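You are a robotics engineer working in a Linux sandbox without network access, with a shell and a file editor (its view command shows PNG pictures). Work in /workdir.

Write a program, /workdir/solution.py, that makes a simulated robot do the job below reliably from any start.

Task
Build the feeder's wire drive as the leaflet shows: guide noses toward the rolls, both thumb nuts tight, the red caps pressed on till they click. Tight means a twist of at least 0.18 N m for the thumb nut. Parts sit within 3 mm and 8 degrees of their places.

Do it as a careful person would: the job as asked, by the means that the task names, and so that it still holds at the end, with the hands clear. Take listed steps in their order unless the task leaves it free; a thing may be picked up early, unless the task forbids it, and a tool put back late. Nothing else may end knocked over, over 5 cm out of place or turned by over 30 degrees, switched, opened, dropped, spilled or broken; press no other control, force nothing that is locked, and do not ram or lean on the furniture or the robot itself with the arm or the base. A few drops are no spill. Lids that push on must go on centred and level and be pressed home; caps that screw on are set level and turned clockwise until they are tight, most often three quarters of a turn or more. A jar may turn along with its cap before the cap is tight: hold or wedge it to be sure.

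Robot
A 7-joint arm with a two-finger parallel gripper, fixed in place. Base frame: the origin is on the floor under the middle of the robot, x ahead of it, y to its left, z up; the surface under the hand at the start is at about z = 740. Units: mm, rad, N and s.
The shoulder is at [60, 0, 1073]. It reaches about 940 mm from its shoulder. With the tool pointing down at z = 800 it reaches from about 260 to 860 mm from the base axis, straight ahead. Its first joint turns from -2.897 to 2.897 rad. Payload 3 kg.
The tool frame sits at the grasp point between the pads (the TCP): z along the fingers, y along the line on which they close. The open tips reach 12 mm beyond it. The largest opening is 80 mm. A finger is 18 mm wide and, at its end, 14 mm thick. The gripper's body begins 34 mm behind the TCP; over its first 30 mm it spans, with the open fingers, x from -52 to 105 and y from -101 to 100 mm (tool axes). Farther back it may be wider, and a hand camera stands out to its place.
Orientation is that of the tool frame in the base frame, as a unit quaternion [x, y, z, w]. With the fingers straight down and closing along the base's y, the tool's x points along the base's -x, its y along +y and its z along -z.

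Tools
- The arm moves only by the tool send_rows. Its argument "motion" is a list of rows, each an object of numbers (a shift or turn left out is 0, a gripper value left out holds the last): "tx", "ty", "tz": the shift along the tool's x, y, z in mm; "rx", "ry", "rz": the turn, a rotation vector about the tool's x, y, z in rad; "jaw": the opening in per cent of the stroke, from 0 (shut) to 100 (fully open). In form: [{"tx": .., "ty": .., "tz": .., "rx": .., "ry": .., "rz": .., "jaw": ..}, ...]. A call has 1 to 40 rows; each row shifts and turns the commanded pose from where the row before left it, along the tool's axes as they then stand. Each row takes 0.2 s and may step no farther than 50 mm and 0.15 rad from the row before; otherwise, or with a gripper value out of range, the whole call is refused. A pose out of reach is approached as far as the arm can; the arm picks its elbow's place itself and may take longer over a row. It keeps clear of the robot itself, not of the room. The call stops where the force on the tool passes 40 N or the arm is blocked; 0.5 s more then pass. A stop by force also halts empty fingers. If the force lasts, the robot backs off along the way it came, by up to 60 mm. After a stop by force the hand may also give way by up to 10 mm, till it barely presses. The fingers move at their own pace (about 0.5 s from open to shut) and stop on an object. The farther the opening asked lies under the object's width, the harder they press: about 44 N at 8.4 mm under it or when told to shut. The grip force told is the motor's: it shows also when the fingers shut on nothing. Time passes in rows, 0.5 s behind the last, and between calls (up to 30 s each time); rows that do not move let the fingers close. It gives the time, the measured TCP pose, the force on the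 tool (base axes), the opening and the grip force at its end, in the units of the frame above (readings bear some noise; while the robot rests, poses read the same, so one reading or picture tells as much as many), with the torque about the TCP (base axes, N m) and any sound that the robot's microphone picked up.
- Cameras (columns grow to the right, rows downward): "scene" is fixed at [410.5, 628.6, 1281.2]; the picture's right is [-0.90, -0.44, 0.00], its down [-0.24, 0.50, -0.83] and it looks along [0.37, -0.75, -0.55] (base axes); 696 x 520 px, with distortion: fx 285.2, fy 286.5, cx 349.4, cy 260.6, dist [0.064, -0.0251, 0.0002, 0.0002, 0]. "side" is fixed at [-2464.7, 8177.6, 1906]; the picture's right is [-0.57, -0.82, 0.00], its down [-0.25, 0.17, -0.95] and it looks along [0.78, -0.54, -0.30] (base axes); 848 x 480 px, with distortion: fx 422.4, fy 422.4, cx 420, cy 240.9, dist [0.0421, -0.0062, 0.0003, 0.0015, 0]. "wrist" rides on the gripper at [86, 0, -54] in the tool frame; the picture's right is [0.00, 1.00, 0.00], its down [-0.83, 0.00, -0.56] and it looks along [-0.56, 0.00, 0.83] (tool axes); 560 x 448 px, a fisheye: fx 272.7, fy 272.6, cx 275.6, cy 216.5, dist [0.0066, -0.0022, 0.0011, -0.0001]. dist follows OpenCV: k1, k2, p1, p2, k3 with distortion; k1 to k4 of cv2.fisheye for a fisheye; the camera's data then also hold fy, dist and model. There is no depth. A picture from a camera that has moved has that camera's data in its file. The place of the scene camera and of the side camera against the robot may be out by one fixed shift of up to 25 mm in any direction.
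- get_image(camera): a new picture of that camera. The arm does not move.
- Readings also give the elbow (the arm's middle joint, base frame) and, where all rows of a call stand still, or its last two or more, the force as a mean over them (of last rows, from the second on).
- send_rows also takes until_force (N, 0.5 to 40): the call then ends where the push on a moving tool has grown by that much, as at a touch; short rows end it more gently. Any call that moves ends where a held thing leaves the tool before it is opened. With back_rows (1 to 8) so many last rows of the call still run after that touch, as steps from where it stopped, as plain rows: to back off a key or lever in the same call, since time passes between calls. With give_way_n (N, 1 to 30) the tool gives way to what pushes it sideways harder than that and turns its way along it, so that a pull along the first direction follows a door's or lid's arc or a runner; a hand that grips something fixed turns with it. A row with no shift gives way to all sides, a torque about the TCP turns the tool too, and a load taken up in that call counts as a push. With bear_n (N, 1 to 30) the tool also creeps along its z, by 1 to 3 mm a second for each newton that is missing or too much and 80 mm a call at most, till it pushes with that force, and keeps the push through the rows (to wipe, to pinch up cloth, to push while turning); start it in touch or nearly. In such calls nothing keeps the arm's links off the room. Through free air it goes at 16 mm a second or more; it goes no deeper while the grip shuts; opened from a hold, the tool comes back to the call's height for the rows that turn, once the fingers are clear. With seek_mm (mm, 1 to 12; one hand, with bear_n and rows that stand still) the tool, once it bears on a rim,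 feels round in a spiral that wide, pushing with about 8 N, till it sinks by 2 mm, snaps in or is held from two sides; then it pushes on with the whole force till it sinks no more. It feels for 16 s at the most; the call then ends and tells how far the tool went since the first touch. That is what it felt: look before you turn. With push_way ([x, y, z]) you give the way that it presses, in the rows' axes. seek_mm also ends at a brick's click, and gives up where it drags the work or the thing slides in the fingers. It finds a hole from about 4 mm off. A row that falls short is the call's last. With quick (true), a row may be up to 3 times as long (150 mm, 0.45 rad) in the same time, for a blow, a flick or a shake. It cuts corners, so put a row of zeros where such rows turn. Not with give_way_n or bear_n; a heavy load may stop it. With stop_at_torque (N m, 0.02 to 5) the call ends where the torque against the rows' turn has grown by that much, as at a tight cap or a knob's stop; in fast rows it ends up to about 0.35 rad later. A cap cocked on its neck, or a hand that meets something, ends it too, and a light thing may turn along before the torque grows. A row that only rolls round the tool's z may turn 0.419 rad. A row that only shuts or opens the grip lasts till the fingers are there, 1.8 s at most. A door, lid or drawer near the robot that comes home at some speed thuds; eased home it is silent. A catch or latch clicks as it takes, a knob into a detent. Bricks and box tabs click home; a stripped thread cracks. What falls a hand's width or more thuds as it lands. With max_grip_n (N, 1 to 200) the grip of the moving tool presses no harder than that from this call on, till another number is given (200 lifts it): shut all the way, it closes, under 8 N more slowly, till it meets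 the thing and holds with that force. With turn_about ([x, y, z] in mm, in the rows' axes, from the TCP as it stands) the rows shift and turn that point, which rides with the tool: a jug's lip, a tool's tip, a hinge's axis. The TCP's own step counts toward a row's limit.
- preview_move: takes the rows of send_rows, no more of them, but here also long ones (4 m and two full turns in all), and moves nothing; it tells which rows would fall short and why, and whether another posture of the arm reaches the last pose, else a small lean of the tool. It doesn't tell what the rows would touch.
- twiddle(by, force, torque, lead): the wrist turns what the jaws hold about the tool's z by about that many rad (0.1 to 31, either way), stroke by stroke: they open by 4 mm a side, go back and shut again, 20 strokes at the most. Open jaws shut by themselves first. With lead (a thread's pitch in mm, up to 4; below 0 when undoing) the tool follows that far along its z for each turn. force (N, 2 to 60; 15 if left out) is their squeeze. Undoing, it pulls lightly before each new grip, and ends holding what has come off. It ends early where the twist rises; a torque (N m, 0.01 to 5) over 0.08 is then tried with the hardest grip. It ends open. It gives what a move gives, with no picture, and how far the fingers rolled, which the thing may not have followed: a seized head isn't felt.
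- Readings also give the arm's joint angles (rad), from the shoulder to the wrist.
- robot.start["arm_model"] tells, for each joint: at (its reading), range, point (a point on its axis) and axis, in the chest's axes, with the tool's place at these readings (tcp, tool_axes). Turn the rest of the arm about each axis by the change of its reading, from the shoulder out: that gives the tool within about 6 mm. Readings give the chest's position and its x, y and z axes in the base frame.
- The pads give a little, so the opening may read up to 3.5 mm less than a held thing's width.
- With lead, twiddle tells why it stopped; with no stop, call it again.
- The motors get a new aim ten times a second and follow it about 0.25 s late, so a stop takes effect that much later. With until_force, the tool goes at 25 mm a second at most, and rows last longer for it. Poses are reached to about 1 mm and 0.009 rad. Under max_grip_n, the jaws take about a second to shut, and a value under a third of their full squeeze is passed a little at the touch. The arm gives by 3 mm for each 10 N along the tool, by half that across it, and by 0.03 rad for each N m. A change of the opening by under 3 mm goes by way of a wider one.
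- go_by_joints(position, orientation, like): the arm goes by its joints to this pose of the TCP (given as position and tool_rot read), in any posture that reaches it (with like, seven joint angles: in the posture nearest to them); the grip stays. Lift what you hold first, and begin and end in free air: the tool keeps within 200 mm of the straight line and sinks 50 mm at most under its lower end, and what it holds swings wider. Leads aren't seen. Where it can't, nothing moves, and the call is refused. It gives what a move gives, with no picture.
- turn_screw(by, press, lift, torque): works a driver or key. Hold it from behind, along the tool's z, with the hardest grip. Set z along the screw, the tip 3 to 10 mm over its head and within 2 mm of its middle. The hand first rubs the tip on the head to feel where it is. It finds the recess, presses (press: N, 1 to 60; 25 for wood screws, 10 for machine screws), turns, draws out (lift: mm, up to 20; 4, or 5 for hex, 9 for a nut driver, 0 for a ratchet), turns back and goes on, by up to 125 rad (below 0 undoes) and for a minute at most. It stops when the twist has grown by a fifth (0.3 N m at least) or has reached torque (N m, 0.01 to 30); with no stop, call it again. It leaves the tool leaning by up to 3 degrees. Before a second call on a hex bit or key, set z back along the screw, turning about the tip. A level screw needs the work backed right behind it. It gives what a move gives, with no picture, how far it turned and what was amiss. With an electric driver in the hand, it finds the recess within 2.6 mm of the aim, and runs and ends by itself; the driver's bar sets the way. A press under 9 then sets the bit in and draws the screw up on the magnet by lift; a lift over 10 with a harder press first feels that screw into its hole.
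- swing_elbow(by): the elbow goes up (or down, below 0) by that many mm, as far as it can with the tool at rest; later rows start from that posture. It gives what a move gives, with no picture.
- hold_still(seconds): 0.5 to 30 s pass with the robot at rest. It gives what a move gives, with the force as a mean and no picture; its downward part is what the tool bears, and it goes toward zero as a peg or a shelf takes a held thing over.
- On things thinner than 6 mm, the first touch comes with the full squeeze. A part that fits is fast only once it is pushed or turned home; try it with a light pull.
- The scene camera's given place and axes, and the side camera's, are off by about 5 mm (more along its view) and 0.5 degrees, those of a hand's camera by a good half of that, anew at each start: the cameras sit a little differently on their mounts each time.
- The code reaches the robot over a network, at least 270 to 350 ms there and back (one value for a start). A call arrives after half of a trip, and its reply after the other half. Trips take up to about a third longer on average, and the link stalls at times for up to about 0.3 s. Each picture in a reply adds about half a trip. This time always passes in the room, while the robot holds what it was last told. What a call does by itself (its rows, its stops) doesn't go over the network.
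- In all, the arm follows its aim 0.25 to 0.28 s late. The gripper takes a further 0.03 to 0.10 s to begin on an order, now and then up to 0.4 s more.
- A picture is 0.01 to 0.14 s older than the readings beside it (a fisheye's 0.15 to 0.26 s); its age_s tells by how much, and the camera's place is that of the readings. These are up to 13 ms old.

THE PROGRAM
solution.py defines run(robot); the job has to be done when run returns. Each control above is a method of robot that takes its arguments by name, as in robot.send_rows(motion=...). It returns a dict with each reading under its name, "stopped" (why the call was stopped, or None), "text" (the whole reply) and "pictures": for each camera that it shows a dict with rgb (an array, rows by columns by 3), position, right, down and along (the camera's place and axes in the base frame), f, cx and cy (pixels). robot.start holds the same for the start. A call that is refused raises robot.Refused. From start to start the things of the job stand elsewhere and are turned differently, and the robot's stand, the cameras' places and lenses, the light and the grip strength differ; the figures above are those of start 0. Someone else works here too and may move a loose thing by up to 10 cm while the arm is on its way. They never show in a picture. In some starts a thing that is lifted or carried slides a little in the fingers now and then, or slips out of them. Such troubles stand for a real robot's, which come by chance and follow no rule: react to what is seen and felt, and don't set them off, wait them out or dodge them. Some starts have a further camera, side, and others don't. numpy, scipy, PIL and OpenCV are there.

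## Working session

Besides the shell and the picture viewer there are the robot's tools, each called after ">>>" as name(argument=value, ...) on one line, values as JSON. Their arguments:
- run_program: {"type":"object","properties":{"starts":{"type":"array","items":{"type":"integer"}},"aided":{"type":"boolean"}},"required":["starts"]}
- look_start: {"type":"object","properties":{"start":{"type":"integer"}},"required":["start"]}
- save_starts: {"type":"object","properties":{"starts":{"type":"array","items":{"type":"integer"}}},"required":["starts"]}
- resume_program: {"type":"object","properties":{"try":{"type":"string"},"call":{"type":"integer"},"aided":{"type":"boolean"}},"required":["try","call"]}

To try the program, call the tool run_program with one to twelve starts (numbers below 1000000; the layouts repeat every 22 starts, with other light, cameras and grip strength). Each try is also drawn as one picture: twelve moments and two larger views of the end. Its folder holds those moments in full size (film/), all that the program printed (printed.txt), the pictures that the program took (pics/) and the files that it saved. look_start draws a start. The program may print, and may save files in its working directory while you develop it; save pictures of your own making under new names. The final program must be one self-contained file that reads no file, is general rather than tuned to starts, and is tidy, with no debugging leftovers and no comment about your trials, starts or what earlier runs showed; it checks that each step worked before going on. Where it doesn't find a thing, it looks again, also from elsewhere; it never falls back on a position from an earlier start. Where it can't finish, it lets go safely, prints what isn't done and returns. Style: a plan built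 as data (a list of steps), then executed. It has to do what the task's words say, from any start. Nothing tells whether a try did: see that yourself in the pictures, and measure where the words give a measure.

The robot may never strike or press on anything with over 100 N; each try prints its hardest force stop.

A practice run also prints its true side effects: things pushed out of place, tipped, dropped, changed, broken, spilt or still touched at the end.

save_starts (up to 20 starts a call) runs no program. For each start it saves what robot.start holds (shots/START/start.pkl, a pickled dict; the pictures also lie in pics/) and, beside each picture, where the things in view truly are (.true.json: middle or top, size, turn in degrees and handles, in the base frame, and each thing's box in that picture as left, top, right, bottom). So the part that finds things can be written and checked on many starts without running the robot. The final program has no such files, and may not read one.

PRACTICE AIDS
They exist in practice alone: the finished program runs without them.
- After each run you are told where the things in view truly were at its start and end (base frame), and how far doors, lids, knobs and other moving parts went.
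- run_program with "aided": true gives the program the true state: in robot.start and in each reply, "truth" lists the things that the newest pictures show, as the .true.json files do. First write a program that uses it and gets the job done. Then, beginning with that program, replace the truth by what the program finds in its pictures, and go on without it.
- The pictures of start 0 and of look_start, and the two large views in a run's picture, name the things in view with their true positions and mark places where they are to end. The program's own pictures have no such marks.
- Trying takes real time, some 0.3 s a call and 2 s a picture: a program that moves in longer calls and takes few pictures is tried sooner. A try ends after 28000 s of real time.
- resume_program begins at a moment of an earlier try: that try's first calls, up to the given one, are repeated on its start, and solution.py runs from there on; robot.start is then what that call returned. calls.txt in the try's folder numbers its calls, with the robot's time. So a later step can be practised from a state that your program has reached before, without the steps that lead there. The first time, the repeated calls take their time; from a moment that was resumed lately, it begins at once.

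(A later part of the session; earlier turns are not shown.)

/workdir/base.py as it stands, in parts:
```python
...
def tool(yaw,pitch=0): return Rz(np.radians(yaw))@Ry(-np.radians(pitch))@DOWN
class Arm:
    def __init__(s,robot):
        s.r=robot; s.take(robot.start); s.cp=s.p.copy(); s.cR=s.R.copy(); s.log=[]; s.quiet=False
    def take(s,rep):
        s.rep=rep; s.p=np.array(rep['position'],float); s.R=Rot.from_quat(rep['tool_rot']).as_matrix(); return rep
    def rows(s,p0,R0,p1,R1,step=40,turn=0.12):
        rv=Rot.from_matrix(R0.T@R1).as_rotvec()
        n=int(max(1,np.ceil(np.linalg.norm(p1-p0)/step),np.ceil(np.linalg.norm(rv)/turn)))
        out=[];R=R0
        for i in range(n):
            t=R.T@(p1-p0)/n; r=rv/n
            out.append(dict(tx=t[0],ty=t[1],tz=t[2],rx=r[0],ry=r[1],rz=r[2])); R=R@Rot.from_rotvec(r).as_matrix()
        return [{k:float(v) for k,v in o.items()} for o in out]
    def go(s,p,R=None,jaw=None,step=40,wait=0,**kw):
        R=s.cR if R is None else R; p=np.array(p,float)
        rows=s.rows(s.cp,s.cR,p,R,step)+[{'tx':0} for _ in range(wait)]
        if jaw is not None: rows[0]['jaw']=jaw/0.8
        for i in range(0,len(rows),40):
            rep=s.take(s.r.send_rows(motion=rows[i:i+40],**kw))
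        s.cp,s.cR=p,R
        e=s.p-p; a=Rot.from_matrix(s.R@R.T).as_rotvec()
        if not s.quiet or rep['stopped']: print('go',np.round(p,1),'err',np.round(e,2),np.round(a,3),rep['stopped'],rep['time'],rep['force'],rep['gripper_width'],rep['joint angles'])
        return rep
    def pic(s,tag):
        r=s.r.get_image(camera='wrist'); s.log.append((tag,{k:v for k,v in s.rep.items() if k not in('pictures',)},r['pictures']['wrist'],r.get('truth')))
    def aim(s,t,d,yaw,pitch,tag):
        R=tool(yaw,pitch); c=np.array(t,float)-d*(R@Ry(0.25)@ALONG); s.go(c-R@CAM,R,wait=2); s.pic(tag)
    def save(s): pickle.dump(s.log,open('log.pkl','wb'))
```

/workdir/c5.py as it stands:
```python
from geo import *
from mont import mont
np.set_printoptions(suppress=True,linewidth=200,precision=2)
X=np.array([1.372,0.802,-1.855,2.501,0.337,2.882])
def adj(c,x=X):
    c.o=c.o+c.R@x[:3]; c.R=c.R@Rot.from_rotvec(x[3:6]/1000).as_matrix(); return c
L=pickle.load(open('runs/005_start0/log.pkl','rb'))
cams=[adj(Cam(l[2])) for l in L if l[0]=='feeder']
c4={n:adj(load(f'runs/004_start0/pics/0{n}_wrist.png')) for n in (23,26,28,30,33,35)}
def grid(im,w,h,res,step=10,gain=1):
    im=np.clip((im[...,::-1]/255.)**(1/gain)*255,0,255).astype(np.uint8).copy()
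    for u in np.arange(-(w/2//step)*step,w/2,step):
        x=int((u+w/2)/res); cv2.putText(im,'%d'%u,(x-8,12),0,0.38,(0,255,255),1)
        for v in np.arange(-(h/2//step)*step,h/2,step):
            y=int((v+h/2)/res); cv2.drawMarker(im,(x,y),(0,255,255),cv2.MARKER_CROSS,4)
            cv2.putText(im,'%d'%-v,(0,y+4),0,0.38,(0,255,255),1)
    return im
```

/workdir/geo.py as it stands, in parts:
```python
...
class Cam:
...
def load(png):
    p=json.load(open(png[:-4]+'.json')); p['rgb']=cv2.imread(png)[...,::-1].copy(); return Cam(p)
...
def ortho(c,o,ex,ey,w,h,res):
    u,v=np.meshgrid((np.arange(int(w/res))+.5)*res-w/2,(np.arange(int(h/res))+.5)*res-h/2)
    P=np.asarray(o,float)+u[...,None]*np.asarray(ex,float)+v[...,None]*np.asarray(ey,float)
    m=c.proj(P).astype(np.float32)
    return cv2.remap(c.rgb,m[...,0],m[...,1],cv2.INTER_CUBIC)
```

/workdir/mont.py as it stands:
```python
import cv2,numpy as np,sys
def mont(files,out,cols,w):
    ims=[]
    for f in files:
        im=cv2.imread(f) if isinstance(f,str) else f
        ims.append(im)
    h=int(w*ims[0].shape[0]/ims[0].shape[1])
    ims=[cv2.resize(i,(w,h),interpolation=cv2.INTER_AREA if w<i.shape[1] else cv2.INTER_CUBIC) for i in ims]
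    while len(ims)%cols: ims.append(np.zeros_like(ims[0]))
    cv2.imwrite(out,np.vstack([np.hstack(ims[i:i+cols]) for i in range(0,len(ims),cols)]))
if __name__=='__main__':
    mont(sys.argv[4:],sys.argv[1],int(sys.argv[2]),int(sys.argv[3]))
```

View /workdir/tmp/a.png

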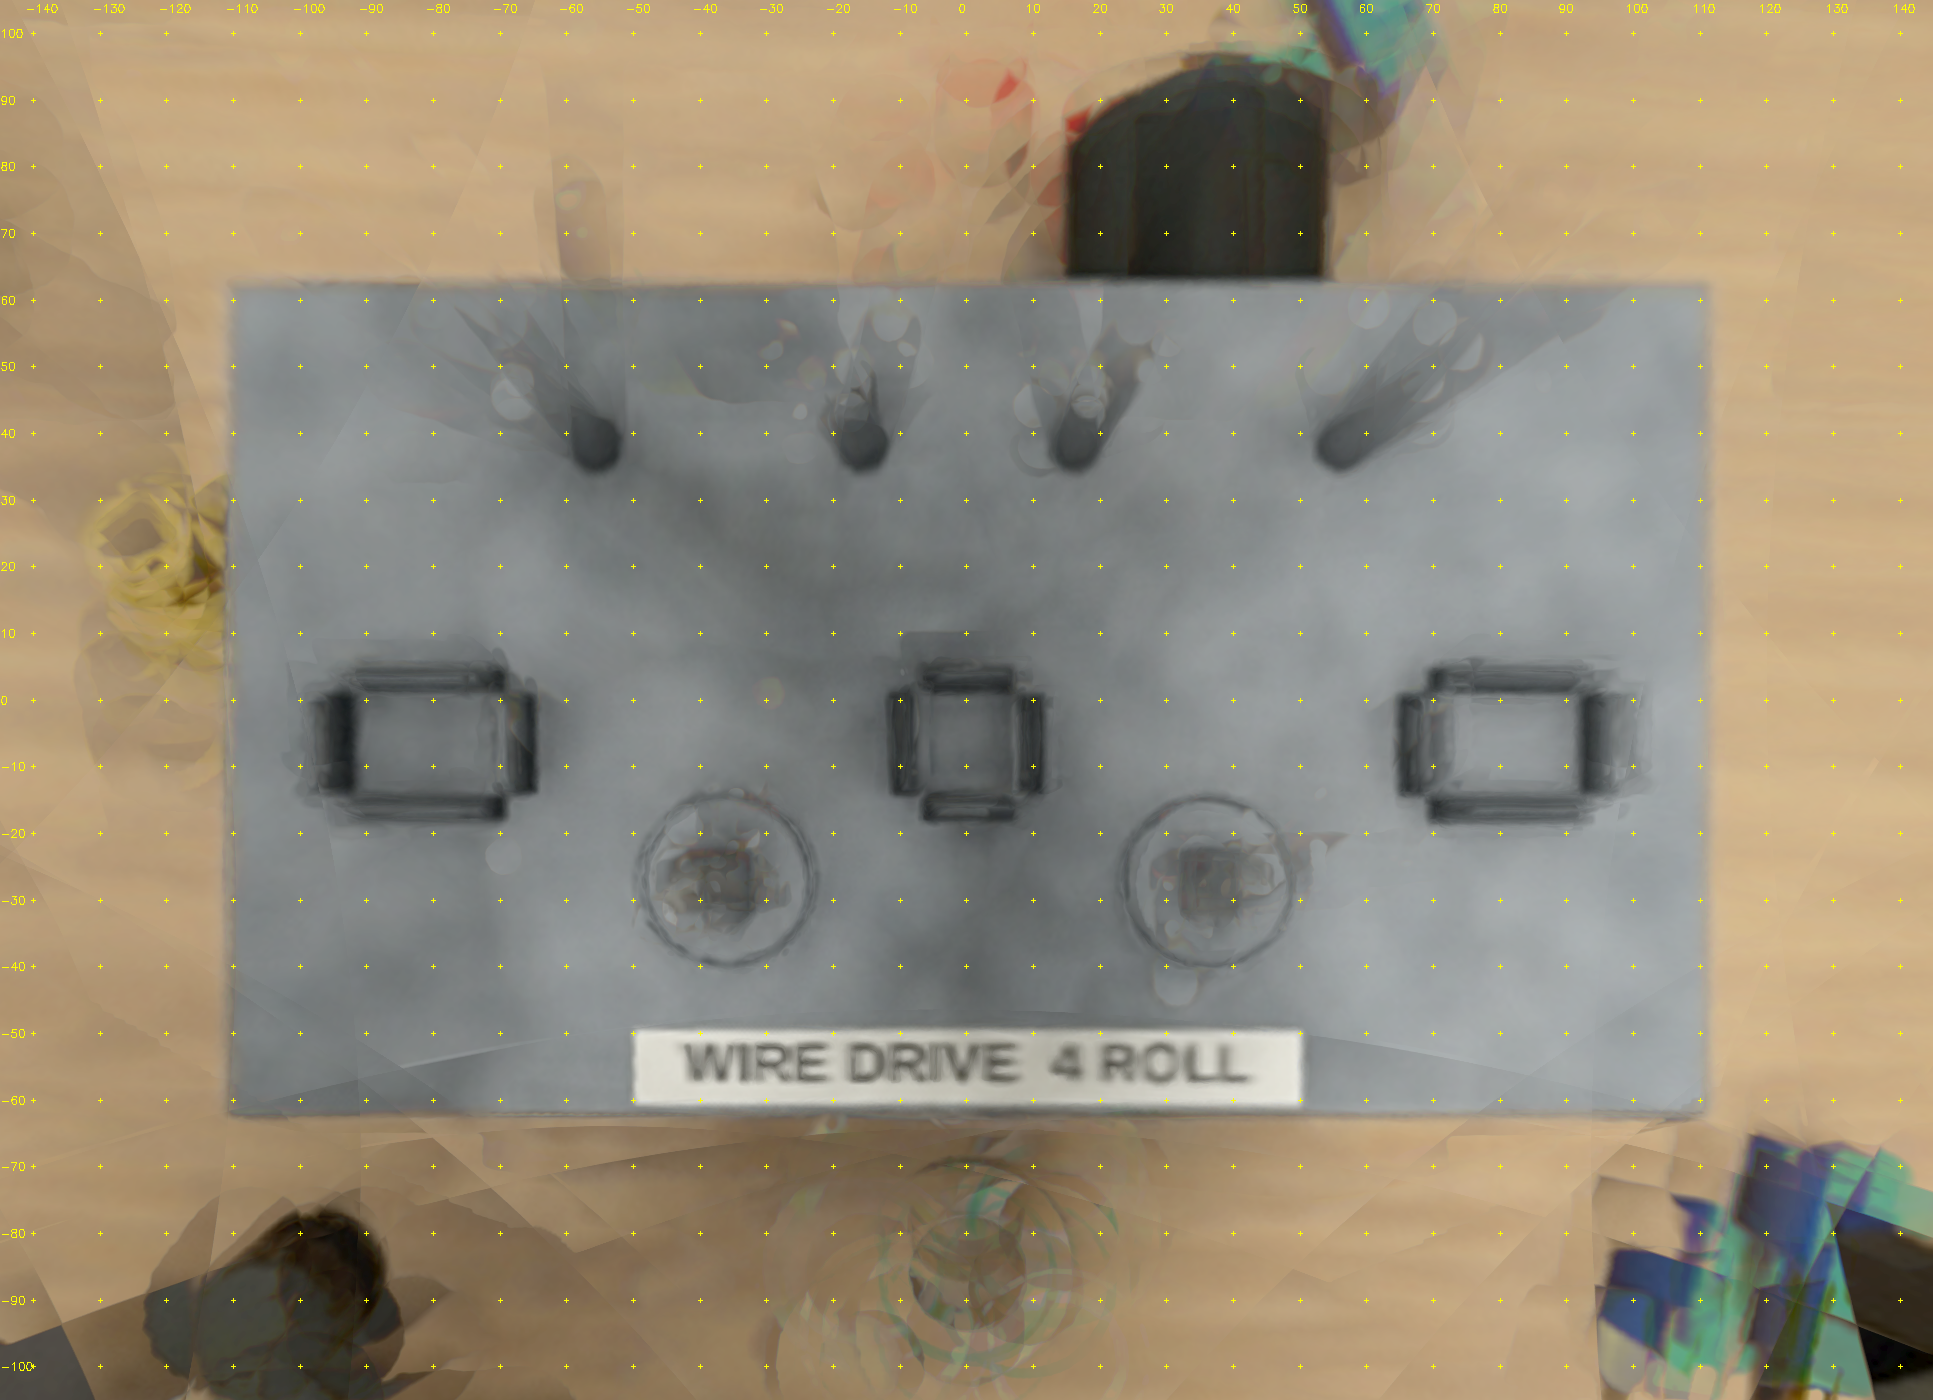

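View /workdir/tmp/b.png

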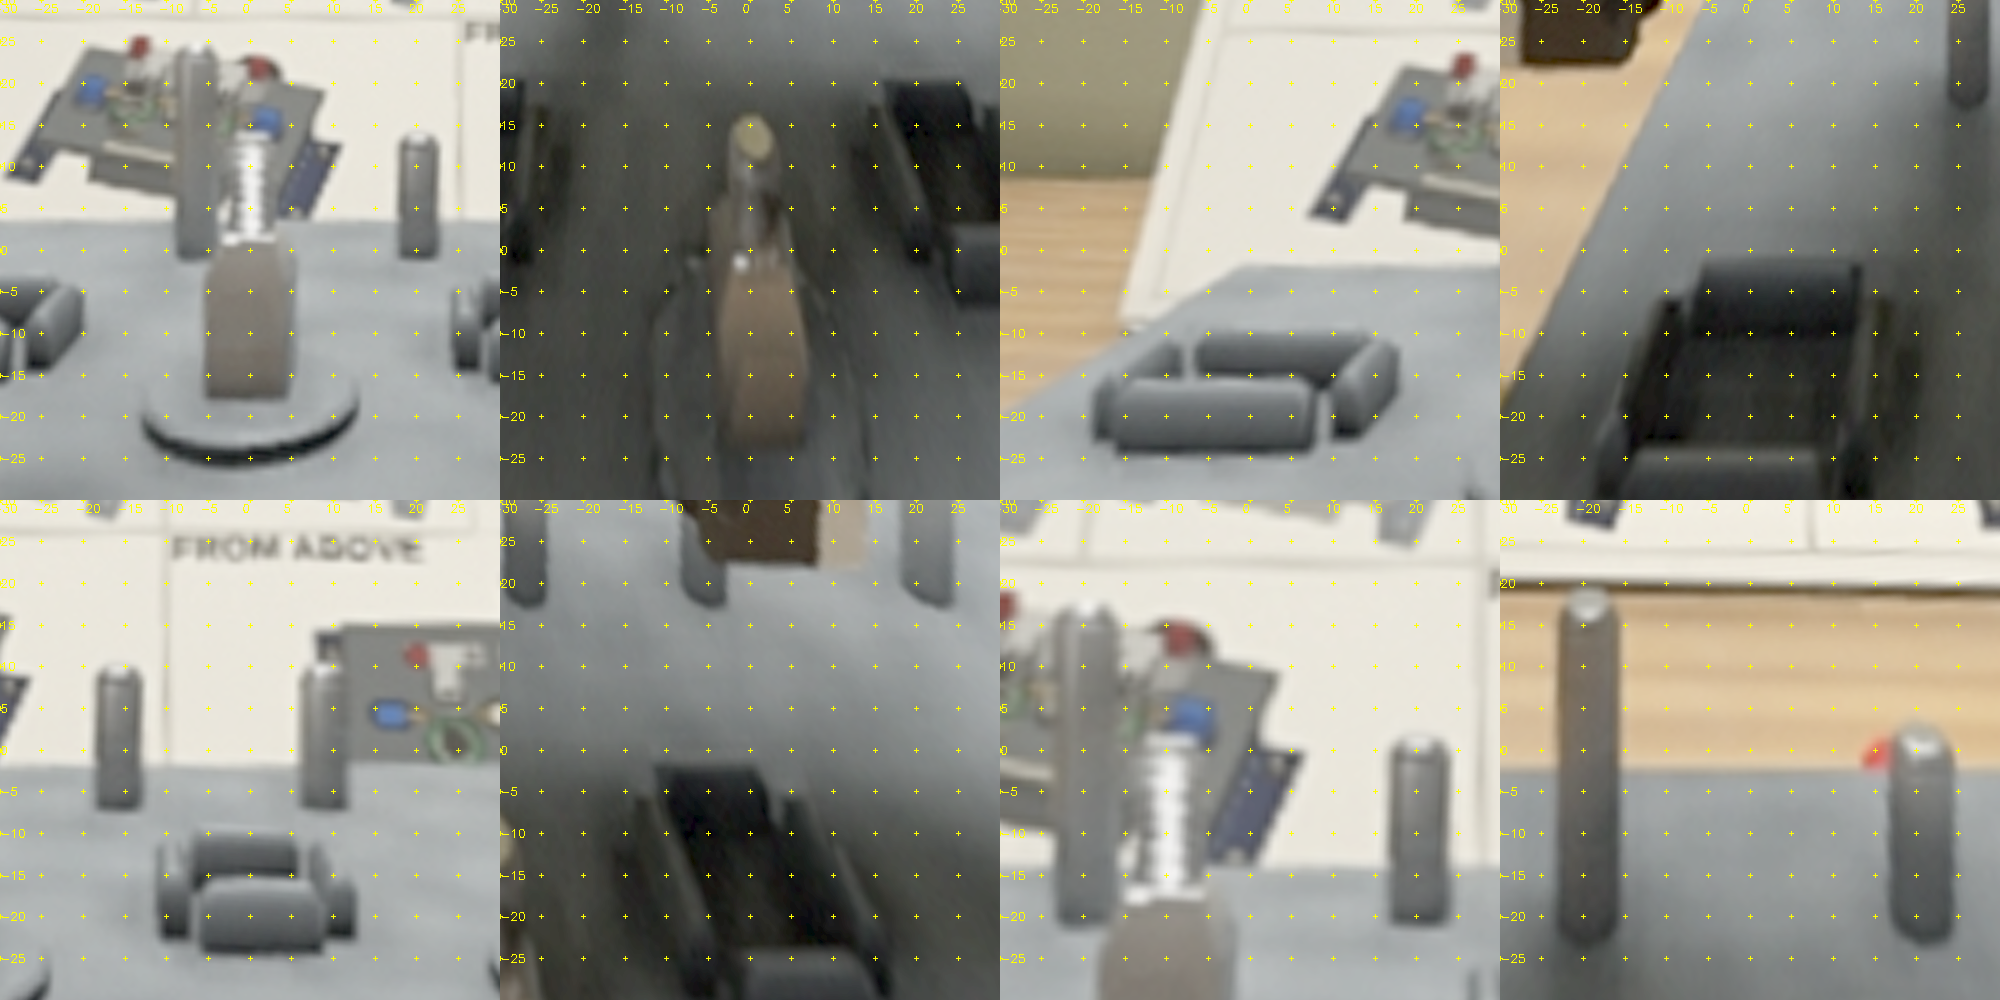

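```bash
cd /workdir; head -27 runs/005_start0/printed.txt | sed -E 's/\[[^]]*\] None.*(80|79)\.[0-9] //' ; python3 - <<'E'
s=open('base.py').read()
s=s.replace("""        e=s.p-p; a=Rot.from_matrix(s.R@R.T).as_rotvec()
""","""        e=s.p-p; a=Rot.from_matrix(s.R@R.T).as_rotvec()
        if rep['stopped'] or 'out of reach' in rep['text'] or np.linalg.norm(e)>4: s.cp,s.cR=s.p.copy(),s.R.copy(); print('resync',extra(rep))
""")
s=s.replace("class Arm:","""STD=('time','position','tool_rot','force','wrist_t','gripper','finger_f','joint','elbow','chest')
def extra(rep): return [l for l in rep['text'].split('\\n') if not l.startswith(STD)]
class Arm:""")
open('base.py','w').write(s)
E
cat base.py > solution.py; cat >> solution.py <<'E'
def run(robot):
    a=Arm(robot); a.quiet=True
    P=np.array([670,36,900.]); a.go(P,tool(10,0)); S=[]
    for d,n in (([0,0,0],4),([0,0,-.25],40),([0,0,-2],12),([0,.1,0],25)):
        for i in range(n):
            P=P+d; r=a.go(P); S.append(np.r_[P,a.p,r['joint angles'],r['elbow'],r['tool_rot']])
    np.save('S.npy',S)
    a.go(P+[0,0,100])
    for name,t,y0 in (('hub',[653,278,750],0),('roll',[546,372,747],20),('nut',[581,127,752],30),('cap',[517,-44,749],0),('twin',[408,-115,753],-44),('end',[593,-157,753],77),('arm',[537,-305,754],-14)):
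        a.aim(t,230,y0,0,name)
        for yaw,pitch,d in ((0,-20,150),(0,-10,125),(-45,0,115),(0,0,115),(0,25,90),(-45,25,90)):
            if name in('end','nut') and yaw==0 and pitch<0: d+=40
            a.aim(t,d,y0+yaw,pitch,name)
        if name=='arm':
            for yaw,pitch,d in ((-90,25,100),(-90,0,120),(0,0,160),(90,0,120),(135,10,110),(180,25,100)): a.aim(t,d,y0+yaw,pitch,name)
        a.go(a.cp+[0,0,120])
    a.save()
E
```

```text
go [680.   0. 900.] err [ 1.1  0.8 -0.1] [0.148, 0.436, -0.155, 1.943, 0.094, 0.771, -0.059]
go [680.   0. 900.] err [ 0.5  1.8 -1.2] [0.15, 0.436, -0.155, 1.944, 0.094, 0.768, -0.058]
go [680.   0. 900.] err [ 0.5  1.7 -1.2] [0.15, 0.436, -0.155, 1.944, 0.094, 0.768, -0.058]
go [680.3   0.  900. ] err [0.9 0.7 0.1] [0.148, 0.436, -0.155, 1.943, 0.094, 0.771, -0.059]
go [680.6   0.  900. ] err [0.5 0.8 0. ] [0.148, 0.436, -0.155, 1.943, 0.094, 0.771, -0.059]
go [680.9   0.  900. ] err [ 1.8  0.5 -0.4] [0.147, 0.44, -0.155, 1.936, 0.094, 0.773, -0.061]
go [681.2   0.  900. ] err [ 1.5  0.5 -0.2] [0.147, 0.44, -0.155, 1.936, 0.094, 0.773, -0.061]
go [680.9   0.  900. ] err [ 1.8  0.5 -0.2] [0.147, 0.44, -0.155, 1.936, 0.094, 0.773, -0.061]
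go [680.6   0.  900. ] err [ 0.9 -0.   0.5] [0.147, 0.435, -0.155, 1.941, 0.094, 0.773, -0.061]
go [680.3   0.  900. ] err [0.7 0.9 0.8] [0.148, 0.435, -0.155, 1.943, 0.093, 0.773, -0.059]
go [680.   0. 900.] err [1.  0.8 0.7] [0.148, 0.435, -0.155, 1.943, 0.093, 0.773, -0.059]
go [680.    0.3 900. ] err [0.5 0.9 0.6] [0.148, 0.433, -0.155, 1.944, 0.093, 0.77, -0.059]
go [680.    0.6 900. ] err [-0.1  1.3  0.2] [0.15, 0.433, -0.155, 1.946, 0.093, 0.77, -0.058]
go [680.    0.9 900. ] err [-0.1  0.9  0.2] [0.15, 0.433, -0.155, 1.946, 0.093, 0.77, -0.058]
go [680.    1.2 900. ] err [-0.1  0.6  0.2] [0.15, 0.433, -0.155, 1.946, 0.093, 0.77, -0.058]
go [680.    0.9 900. ] err [-0.1  0.9  0.2] [0.15, 0.433, -0.155, 1.946, 0.093, 0.77, -0.058]
go [680.    0.6 900. ] err [-0.1  1.2  0.2] [0.15, 0.433, -0.155, 1.946, 0.093, 0.77, -0.058]
go [680.    0.3 900. ] err [-0.1  1.5  0.2] [0.15, 0.433, -0.155, 1.946, 0.093, 0.77, -0.058]
go [680.  -0. 900.] err [0.5 0.6 0.1] [0.148, 0.433, -0.155, 1.944, 0.093, 0.771, -0.059]
go [680.   -0.  900.3] err [0.1 1.7 0. ] [0.15, 0.433, -0.155, 1.946, 0.093, 0.77, -0.058]
go [680.   -0.  900.6] err [ 0.1  1.6 -0.3] [0.15, 0.433, -0.155, 1.946, 0.093, 0.77, -0.058]
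go [680.   -0.  900.9] err [0.4 0.7 0.3] [0.148, 0.431, -0.155, 1.944, 0.093, 0.771, -0.059]
go [680.   -0.  901.2] err [0.4 0.8 0. ] [0.148, 0.431, -0.155, 1.944, 0.093, 0.773, -0.059]
go [680.   -0.  900.9] err [ 0.4  0.9 -1. ] [0.148, 0.435, -0.155, 1.944, 0.093, 0.77, -0.059]
go [680.   -0.  900.6] err [ 0.5  0.9 -0.5] [0.148, 0.433, -0.155, 1.944, 0.093, 0.77, -0.059]
go [680.   -0.  900.3] err [ 0.5  0.9 -0.3] [0.148, 0.433, -0.155, 1.944, 0.093, 0.77, -0.059]
go [680.  -0. 900.] err [ 0.1  0.9 -1. ] [0.148, 0.435, -0.155, 1.944, 0.094, 0.768, -0.059]
```

>>> run_program(starts=[0], aided=true)

```text
start 0: the program ran to its end; ended at 237 s after 200 calls; force stops 2, the hardest at 64 N; side effects: none; picture: runs/006_start0/film.png
truly, at the start (base frame, mm): roll hub middle [653.0, 278.0, 750.0], turned 0.0 degrees; drive roll middle [597.0, 0.0, 747.0], turned -134.0 degrees; end guide middle [593.0, -157.0, 753.0], turned 167.0 degrees; pressure arm middle [537.0, -305.0, 754.0], turned 76.0 degrees; roll hub middle [724.0, 151.0, 750.0], turned -52.0 degrees; drive roll middle [546.0, 372.0, 747.0], turned 148.0 degrees; end guide middle [838.0, -70.0, 753.0], turned 24.0 degrees; pressure arm middle [575.0, -417.0, 754.0], turned 48.0 degrees; twin guide middle [408.0, -115.0, 753.0], turned 46.0 degrees; thumb nut middle [794.0, 217.0, 752.0], turned -159.0 degrees; keeper cap middle [821.0, -3.0, 749.0], turned 179.0 degrees; thumb nut middle [581.0, 127.0, 752.0], turned -138.0 degrees; keeper cap middle [517.0, -44.0, 749.0], turned 139.0 degrees
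truly, at the end (base frame, mm): roll hub middle [720.0, 241.0, 750.0], turned -5.0 degrees; drive roll middle [597.0, 0.0, 747.0], turned -134.0 degrees; end guide middle [593.0, -157.0, 753.0], turned 167.0 degrees; pressure arm middle [537.0, -305.0, 754.0], turned 76.0 degrees; roll hub middle [724.0, 151.0, 750.0], turned -52.0 degrees; drive roll middle [546.0, 372.0, 747.0], turned 148.0 degrees; end guide middle [838.0, -70.0, 753.0], turned 24.0 degrees; pressure arm middle [575.0, -417.0, 754.0], turned 48.0 degrees; twin guide middle [408.0, -115.0, 753.0], turned 46.0 degrees; thumb nut middle [794.0, 217.0, 752.0], turned -159.0 degrees; keeper cap middle [821.0, -3.0, 749.0], turned 179.0 degrees; thumb nut middle [581.0, 127.0, 752.0], turned -138.0 degrees; keeper cap middle [517.0, -44.0, 749.0], turned 139.0 degrees
2, the hardest at 64 N']
resync ['out of reach, approached as far as the arm can: row 1 (row 1: joint 6, 7 at its end (1 is at the shoulder); short by 22.0 mm and 0.017 rad)', 'stops so far: 2, the hardest at 64 N']
resync ['out of reach, approached as far as the arm can: row 2 (row 2: joint 6, 7 at its end (1 is at the shoulder); short by 27.0 mm and 0.122 rad)', 'stops so far: 2, the hardest at 64 N']
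resync ['out of reach, approached as far as the arm can: row 1 (row 1: joint 6, 7 at its end (1 is at the shoulder); short by 16.0 mm and 0.087 rad)', 'stops so far: 2, the hardest at 64 N']
resync ['out of reach, approached as far as the arm can: row 1 (row 1: joint 6, 7 at its end (1 is at the shoulder); short by 16.0 mm and 0.087 rad)', 'stops so far: 2, the hardest at 64 N']
resync ['out of reach, approached as far as the arm can: row 3 (row 3: joint 5, 6 at its end (1 is at the shoulder); short by 15.0 mm and 0.122 rad)', 'stops so far: 2, the hardest at 64 N']
resync ['out of reach, approached as far as the arm can: row 1 (row 1: joint 5, 6 at its end (1 is at the shoulder); short by 23.0 mm and 0.105 rad)', 'stops so far: 2, the hardest at 64 N']
resync ['out of reach, approached as far as the arm can: row 5 (row 5: joint 5, 6 at its end (1 is at the shoulder); short by 2.0 mm and 0.105 rad)', 'stops so far: 2, the hardest at 64 N']
resync ['out of reach, approached as far as the arm can: row 1 (row 1: joint 5, 6 at its end (1 is at the shoulder); short by 3.0 mm and 0.087 rad)', 'stops so far: 2, the hardest at 64 N']
resync ['out of reach, approached as far as the arm can: row 3 (row 3: joint 5, 6 at its end (1 is at the shoulder); short by 4.0 mm and 0.052 rad)', 'stops so far: 2, the hardest at 64 N']
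resync ['out of reach, approached as far as the arm can: row 12 (row 12: joint 5, 6 at its end (1 is at the shoulder); short by 2.0 mm and 0.052 rad)', 'stops so far: 2, the hardest at 64 N']
resync ['out of reach, approached as far as the arm can: row 2 (row 2: joint 6, 7 at its end (1 is at the shoulder); short by 2.0 mm and 0.07 rad)', 'stops so far: 2, the hardest at 64 N']
resync ['out of reach, approached as far as the arm can: row 1 (row 1: joint 6, 7 at its end (1 is at the shoulder); short by 2.0 mm and 0.07 rad)', 'stops so far: 2, the hardest at 64 N']
resync ['out of reach, approached as far as the arm can: row 1 (row 1: joint 6, 7 at its end (1 is at the shoulder); short by 29.0 mm and 0.0 rad)', 'stops so far: 2, the hardest at 64 N']
```

```bash
cd /workdir; head -8 runs/006_start0/printed.txt | cut -c1-300; python3 - <<'E'
from geo import *
np.set_printoptions(suppress=True,linewidth=200,precision=2)
S=np.load('runs/006_start0/S.npy')
e=S[:,3:6]-S[:,:3]
print(e.mean(0),e.std(0))
for k in range(3): print(' '.join('%.1f'%v for v in e[:,k]))
for k in (6,7,9): print(' '.join('%d'%round(1000*v) for v in S[:,k]))
L=pickle.load(open('runs/006_start0/log.pkl','rb'))
for i,(tag,rep,p,t) in enumerate(L[:32]):
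    print(i,tag,rep['time'],rep['position'],rep['joint angles'],[x['centre'] for x in t if x['name']=='roll hub'][:1])
E
```

```text
resync ['stops so far: 1, the hardest at 64 N', 'stopped in row 7: the force on the tool passed its limit at 64 N (the readings are from after the stop); the commanded pose is now the measured one']
go [621.6 150.5 806.2] err [ -7.74 -25.06  -0.06] [-0.025  0.01  -0.307] stopped in row 7: the force on the tool passed its limit at 64 N (the readings are from after the stop); the commanded pose is now the measured one 146.7 [-0.8, 1.0, -0.6] 79.7 [0.897, 0.637, -0.651, 2.096, 0.623, 0.632, -0.401
resync ['stops so far: 2, the hardest at 64 N', 'stopped in row 4: the force on the tool passed its limit at 49 N (the readings are from after the stop); the commanded pose is now the measured one']
go [613.3 145.6 803.2] err [ -7.38 -22.74   0.5 ] [-0.096  0.211 -0.191] stopped in row 4: the force on the tool passed its limit at 49 N (the readings are from after the stop); the commanded pose is now the measured one 148.8 [-6.7, -1.3, 3.9] 80.0 [0.757, 0.541, -0.447, 2.239, 0.843, 0.288, -0.74]
resync ['out of reach, approached as far as the arm can: row 3 (row 3: joint 5, 6 at its end (1 is at the shoulder); short by 34.0 mm and 0.105 rad)', 'stops so far: 2, the hardest at 64 N']
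resync ['out of reach, approached as far as the arm can: row 1 (row 1: joint 5, 6 at its end (1 is at the shoulder); short by 16.0 mm and 0.105 rad)', 'stops so far: 2, the hardest at 64 N']
resync ['out of reach, approached as far as the arm can: row 1 (row 1: joint 5, 6 at its end (1 is at the shoulder); short by 18.0 mm and 0.07 rad)', 'stops so far: 2, the hardest at 64 N']
resync ['out of reach, approached as far as the arm can: row 3 (row 3: joint 5, 6 at its end (1 is at the shoulder); short by 8.0 mm and 0.0 rad)', 'stops so far: 2, the hardest at 64 N']
[-0.24  0.26  1.79] [0.29 0.29 0.65]
-0.2 -0.2 -0.2 -0.2 -0.2 -0.2 -0.2 -0.2 -0.2 -0.3 -0.3 -0.3 -0.3 -0.2 -0.2 -0.2 -0.2 -0.2 -0.2 -0.2 -0.2 -0.2 -0.2 -0.2 -0.2 -0.2 -0.2 -0.2 -0.2 -0.2 -0.2 -0.2 -0.2 -0.2 -0.2 -0.2 -0.1 -0.1 -0.1 -0.1 -0.1 0.4 -0.1 -0.1 -0.1 0.0 -0.1 -0.2 0.0 0.0 0.1 0.2 0.1 0.2 0.2 0.0 0.0 0.0 0.0 0.0 0.0 -0.3 -0.3 -0.3 -0.3 -0.3 -0.3 -1.0 -1.0 -1.0 -1.0 -1.0 -1.0 -1.0 -1.0 0.1 -0.4 -0.4 -0.4 -0.4 -0.4
0.3 0.3 0.3 0.2 0.2 0.2 0.2 0.2 0.2 0.1 0.1 0.1 0.1 0.4 0.4 0.4 0.5 0.5 0.5 0.5 0.5 0.3 0.3 0.3 0.3 0.3 0.3 0.3 0.3 0.3 0.4 0.4 0.4 0.4 0.4 0.4 0.1 0.1 0.1 0.1 0.1 -0.7 0.4 0.3 0.3 0.4 0.2 0.3 0.3 0.1 0.4 0.3 0.4 0.1 0.1 0.1 0.0 -0.1 -0.2 -0.3 -0.4 0.4 0.2 0.1 -0.0 -0.1 -0.2 0.5 0.4 0.3 0.2 0.1 -0.0 -0.1 -0.2 0.3 1.3 1.1 1.0 0.9 0.8
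1.3 1.3 1.3 1.3 0.5 0.9 1.0 1.3 1.5 0.6 1.0 1.2 1.5 0.8 1.0 1.3 0.6 1.0 1.1 1.4 1.6 0.8 1.0 0.3 0.6 0.9 1.0 1.4 1.6 1.9 0.9 1.2 1.5 1.7 2.0 2.2 1.6 2.0 2.2 2.5 2.8 1.9 2.1 2.3 1.9 1.9 1.9 1.8 2.8 2.5 2.6 2.2 3.3 3.2 2.4 2.3 2.3 2.3 2.3 2.3 2.3 2.2 2.2 2.2 2.2 2.2 2.2 2.2 2.3 2.3 2.3 2.3 2.3 2.3 2.3 2.3 2.2 2.1 2.1 2.1 2.1
182 182 182 182 182 182 182 182 182 182 182 182 182 182 182 182 180 182 182 182 180 180 180 180 180 180 180 180 180 180 180 180 180 180 180 180 180 180 180 180 180 178 180 180 180 178 178 178 178 178 176 176 176 176 175 175 175 175 175 175 175 176 176 176 176 176 176 176 176 176 176 176 176 176 176 176 178 178 178 178 178
405 405 405 405 407 407 407 407 407 408 408 408 408 410 410 410 412 412 412 412 412 414 414 415 415 415 415 415 415 415 417 417 417 417 417 417 421 419 419 419 419 422 421 421 426 429 433 438 440 443 447 452 454 457 463 466 466 466 466 466 466 466 466 466 466 466 466 464 464 464 464 464 464 464 464 468 466 466 466 466 466
1984 1984 1984 1984 1984 1984 1984 1984 1984 1984 1984 1984 1984 1984 1984 1984 1984 1984 1984 1984 1984 1984 1984 1984 1984 1984 1984 1984 1984 1984 1984 1984 1984 1984 1984 1984 1984 1986 1986 1986 1986 1984 1986 1986 1986 1986 1986 1986 1986 1986 1986 1986 1986 1986 1986 1986 1986 1986 1986 1986 1986 1988 1988 1988 1988 1988 1988 1990 1990 1990 1990 1990 1990 1990 1990 1986 1988 1988 1988 1988 1988
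0 hub 93.4 [661.7, 277.6, 914.8] [0.464, 0.518, -0.035, 1.752, 0.021, 0.874, 0.415] [[653.0, 278.0, 750.0]]
1 hub 95.8 [716.2, 278.2, 821.5] [0.36, 1.075, 0.016, 0.983, 0.108, 1.414, 0.332] [[653.0, 278.0, 750.0]]
2 hub 97.9 [706.1, 277.2, 806.8] [0.394, 0.904, -0.005, 1.349, 0.086, 1.049, 0.34] [[653.0, 278.0, 750.0]]
3 hub 101.0 [686.2, 245.1, 806.3] [0.562, 0.747, -0.209, 1.702, 0.218, 0.714, 1.026] [[653.0, 278.0, 750.0]]
4 hub 104.1 [700.2, 278.0, 805.7] [0.459, 0.806, -0.056, 1.569, 0.052, 0.771, 0.382] [[720.0, 241.0, 750.0]]
5 hub 106.6 [689.9, 277.6, 803.4] [0.71, 0.745, -0.3, 1.916, -0.094, 0.122, 0.62] [[720.0, 241.0, 750.0]]
6 hub 109.7 [678.4, 251.3, 802.8] [1.054, 0.855, -0.649, 1.84, 0.103, 0.478, 1.309] [[720.0, 241.0, 750.0]]
7 roll 115.0 [553.1, 374.9, 911.7] [0.942, 0.426, -0.311, 1.941, 0.18, 0.803, 0.187] [[720.0, 241.0, 750.0]]
8 roll 117.4 [605.0, 393.4, 818.1] [0.756, 0.922, -0.218, 1.292, 0.264, 1.299, 0.127] [[720.0, 241.0, 750.0]]
9 roll 119.5 [596.1, 390.3, 804.6] [0.813, 0.803, -0.234, 1.571, 0.265, 0.965, 0.115] [[720.0, 241.0, 750.0]]
10 roll 122.7 [587.8, 351.4, 802.6] [0.979, 0.702, -0.408, 1.862, 0.438, 0.663, 0.742] [[720.0, 241.0, 750.0]]
11 roll 125.9 [588.6, 387.5, 803.0] [0.862, 0.717, -0.246, 1.775, 0.26, 0.681, 0.124] [[720.0, 241.0, 750.0]]
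12 roll 128.5 [580.1, 384.3, 800.8] [0.977, 0.682, -0.29, 2.082, 0.265, -0.002, 0.175] [[720.0, 241.0, 750.0]]
13 roll 131.6 [579.7, 356.6, 800.6] [1.489, 0.895, -0.81, 2.004, 0.499, 0.374, 0.915] [[720.0, 241.0, 750.0]]
14 nut 136.6 [586.2, 130.7, 915.8] [1.045, 0.297, -0.803, 2.236, 0.326, 0.719, -0.506] [[720.0, 241.0, 750.0]]
15 nut 138.9 [633.0, 158.4, 865.0] [0.866, 0.714, -0.672, 1.724, 0.349, 1.208, -0.461] [[720.0, 241.0, 750.0]]
16 nut 141.1 [620.0, 150.1, 849.2] [0.922, 0.62, -0.691, 1.95, 0.433, 0.92, -0.531] [[720.0, 241.0, 750.0]]
17 nut 144.2 [625.2, 115.3, 808.2] [0.939, 0.688, -0.728, 2.063, 0.745, 0.675, -0.026] [[720.0, 241.0, 750.0]]
18 nut 146.7 [613.9, 125.4, 806.1] [0.897, 0.637, -0.651, 2.096, 0.623, 0.632, -0.401] [[720.0, 241.0, 750.0]]
19 nut 148.8 [605.9, 122.9, 803.7] [0.757, 0.541, -0.447, 2.239, 0.843, 0.288, -0.74] [[720.0, 241.0, 750.0]]
20 nut 151.7 [617.6, 117.1, 803.7] [0.915, 0.651, -0.504, 2.238, 1.08, -0.007, -0.278] [[720.0, 241.0, 750.0]]
21 cap 155.8 [525.1, -43.8, 909.3] [1.347, 0.255, -1.408, 2.491, 0.433, 0.649, -0.415] [[720.0, 241.0, 750.0]]
22 cap 158.1 [581.0, -47.6, 818.2] [0.75, 0.747, -0.876, 2.004, 0.597, 1.087, -0.496] [[720.0, 241.0, 750.0]]
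23 cap 160.3 [573.2, -44.7, 803.2] [0.787, 0.677, -0.852, 2.164, 0.714, 0.822, -0.576] [[720.0, 241.0, 750.0]]
24 cap 163.4 [552.8, -77.7, 801.9] [0.874, 0.679, -0.939, 2.311, 1.011, 0.646, -0.068] [[720.0, 241.0, 750.0]]
25 cap 166.5 [565.9, -43.9, 802.7] [0.817, 0.606, -0.824, 2.295, 0.864, 0.586, -0.693] [[720.0, 241.0, 750.0]]
26 cap 169.0 [556.5, -44.7, 800.0] [0.632, 0.513, -0.548, 2.334, 1.983, 0.199, -1.754] [[720.0, 241.0, 750.0]]
27 cap 172.3 [546.1, -71.8, 799.8] [0.37, 0.579, -0.232, 2.18, 2.105, -0.265, -1.183] [[720.0, 241.0, 750.0]]
28 twin 175.6 [479.2, -97.4, 914.0] [-0.23, 0.248, 0.115, 2.162, 2.859, -0.569, -2.276] [[720.0, 241.0, 750.0]]
29 twin 177.1 [477.4, -99.5, 909.7] [-0.248, 0.255, 0.119, 2.162, 2.873, -0.564, -2.297] [[720.0, 241.0, 750.0]]
30 twin 178.6 [473.9, -104.8, 900.4] [-0.325, 0.283, 0.18, 2.157, 2.875, -0.565, -2.32] [[720.0, 241.0, 750.0]]
31 twin 181.7 [409.8, -160.7, 806.4] [-0.637, 0.497, 0.271, 2.178, 2.876, -0.499, -1.754] [[720.0, 241.0, 750.0]]
```

```bash
cd /workdir; cat > c6.py <<'E'
from c5 import *
L6=pickle.load(open('runs/006_start0/log.pkl','rb'))
def look(c,t,w,res):
    d=np.array(t,float)-c.o; D=np.linalg.norm(d); d/=D; ex=np.cross(d,[0,0,1.]); ex/=np.linalg.norm(ex); ey=np.cross(d,ex)
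    im=grid(ortho(c,t,ex,ey,w,w,res),w,w,res,10,1.4); cv2.putText(im,'el %.0f d %.0f az %.0f'%(np.degrees(np.arcsin(-d[2])),D,np.degrees(np.arctan2(d[1],d[0]))),(30,im.shape[0]-8),0,.5,(255,255,255),1); return im
E
python3 - <<'E'
from c6 import *
T=dict(hub=[653,278,750],roll=[546,372,747],nut=[581,127,752],cap=[517,-44,749],twin=[408,-115,753],end=[593,-157,753],arm=[537,-305,754])
ims=[]
for i in (1,2,3,5,6,8,11,12,15,17,20,22,25,26,27):
    l=L6[i]; t=T[l[0]] if i not in(5,6) else [720,241,750]
    ims.append(look(adj(Cam(l[2])),t,50,0.125))
mont(ims,'tmp/a.png',5,400)
E
```

```text
(no output)
```

View /workdir/tmp/a.png

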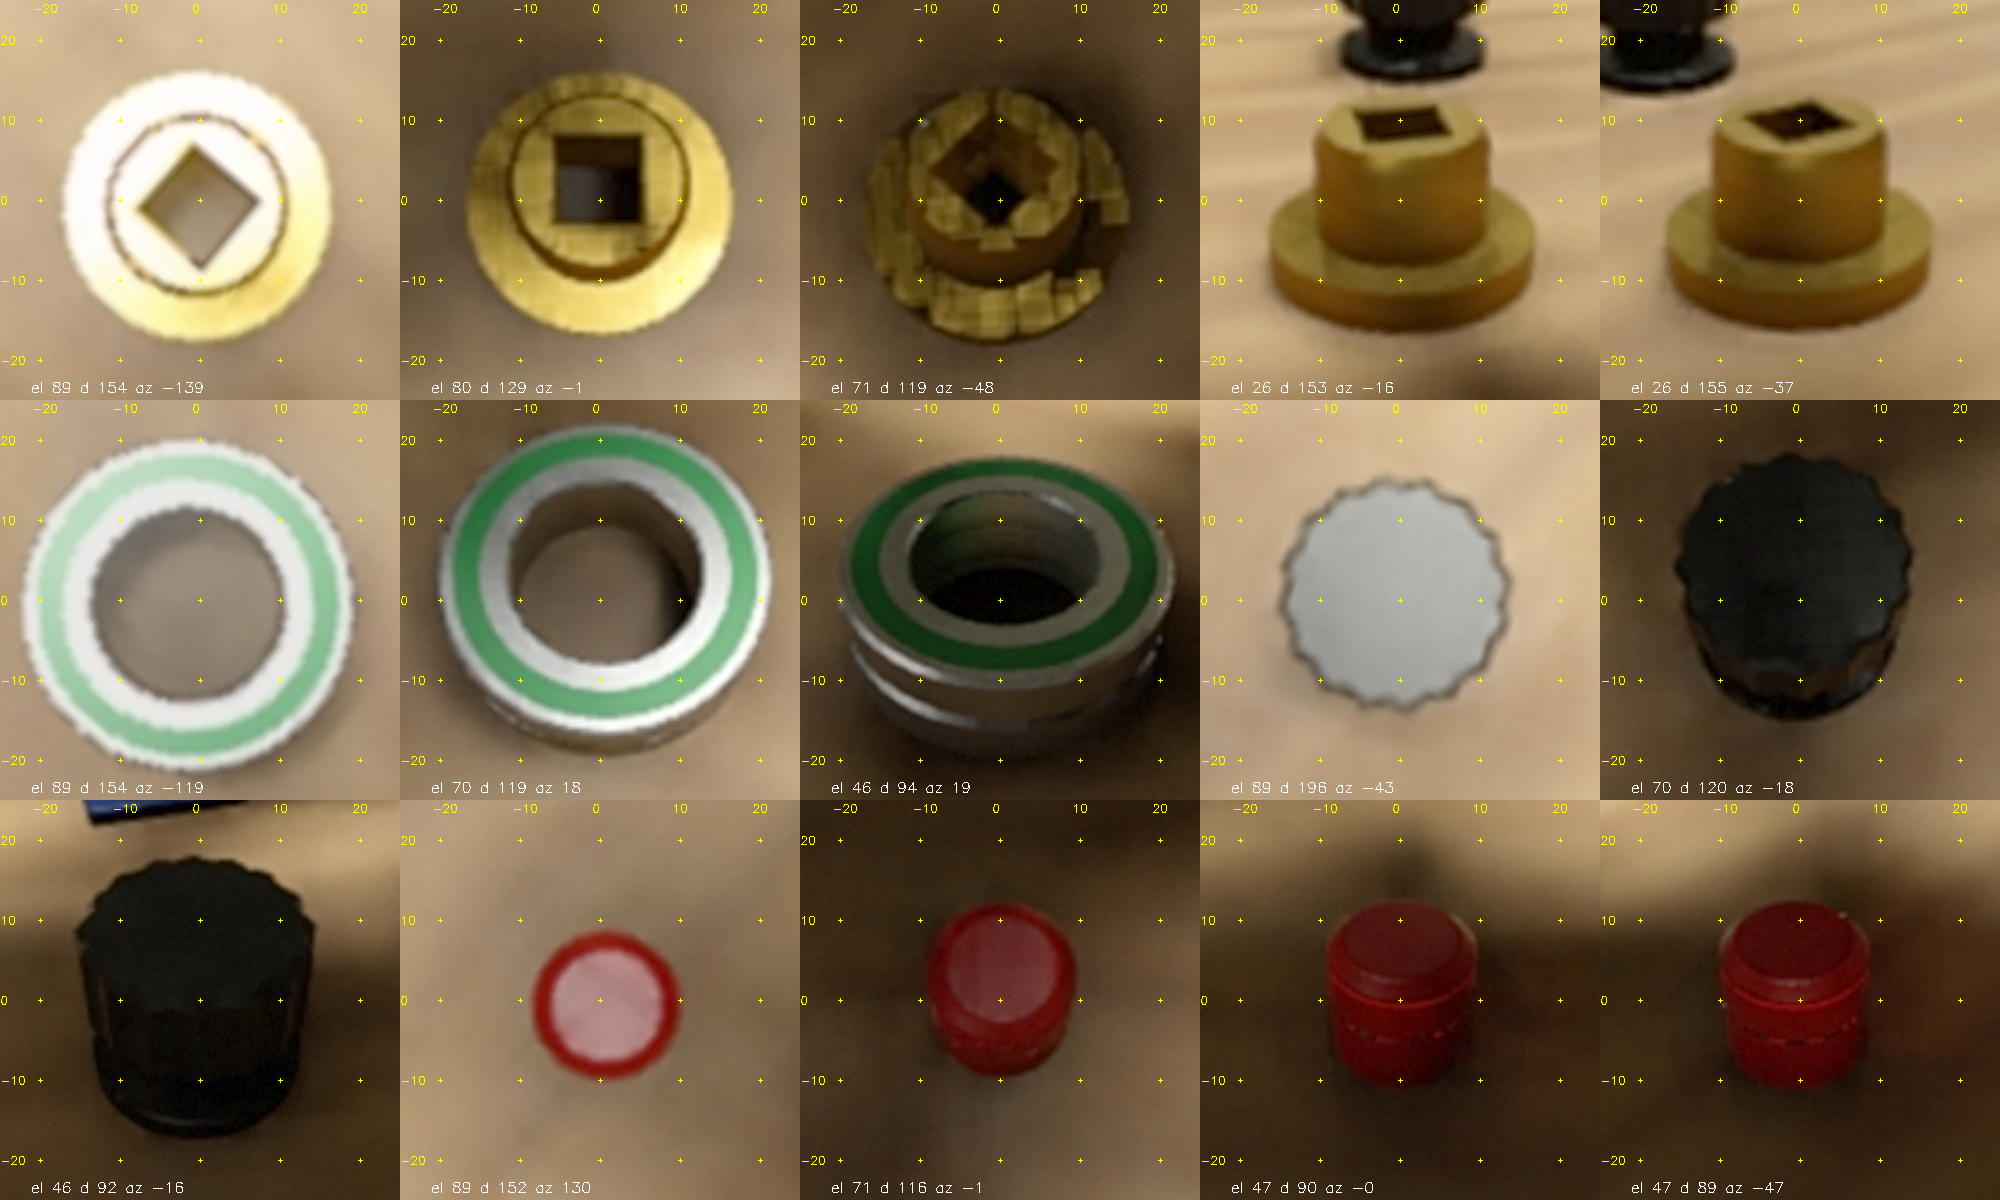

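```bash
cd /workdir; cat base.py > solution.py; cat >> solution.py <<'E'
def run(robot):
    a=Arm(robot); a.quiet=True
    def home(t,yaw):
        R=tool(yaw,0); az=np.arctan2(t[1],t[0]-60); p=[float(t[0]),float(t[1]),980.]
        r=a.take(robot.go_by_joints(position=p,orientation=list(map(float,Rot.from_matrix(R).as_quat())),like=[az,0.2,0,2.0,0,0.9,az-np.radians(yaw)]))
        a.cp=np.array(p); a.cR=R; print(p,r['position'],r['time'],r['joint angles'],extra(r))
    for name,t,y0,V in (('twin',[408,-115,753],-44,((0,-10,125),(0,0,110),(-90,0,110))),('end',[593,-157,753],77,((0,-10,160),(-45,0,130))),('arm',[537,-305,754],-14,((0,-10,125),(0,0,120),(-90,0,120),(90,0,120),(180,0,120)))):
        home(t,y0)
        for yaw,pitch,d in V:
            a.aim(t,d,y0+yaw,pitch,name)
            if pitch==0 and name!='end':
                R=tool(y0+yaw,0); p=a.cp.copy()
                a.go(np.array([t[0],t[1],800])+R@[45,0,0],R); a.go(np.array([t[0],t[1],760])+R@[50,0,0],R,wait=2); a.pic(name); a.go(a.cp+[0,0,50]); a.go(p)
        if name=='end':
            R=tool(77,0); a.go(np.array([t[0],t[1],850])+R@[45,0,0],R);a.go(np.array([t[0],t[1],760])+R@[45,0,0]+[-40,0,0],R,wait=2); a.pic(name)
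        a.go(a.cp+[0,0,150])
    a.save()
E
```

```text
(no output)
```

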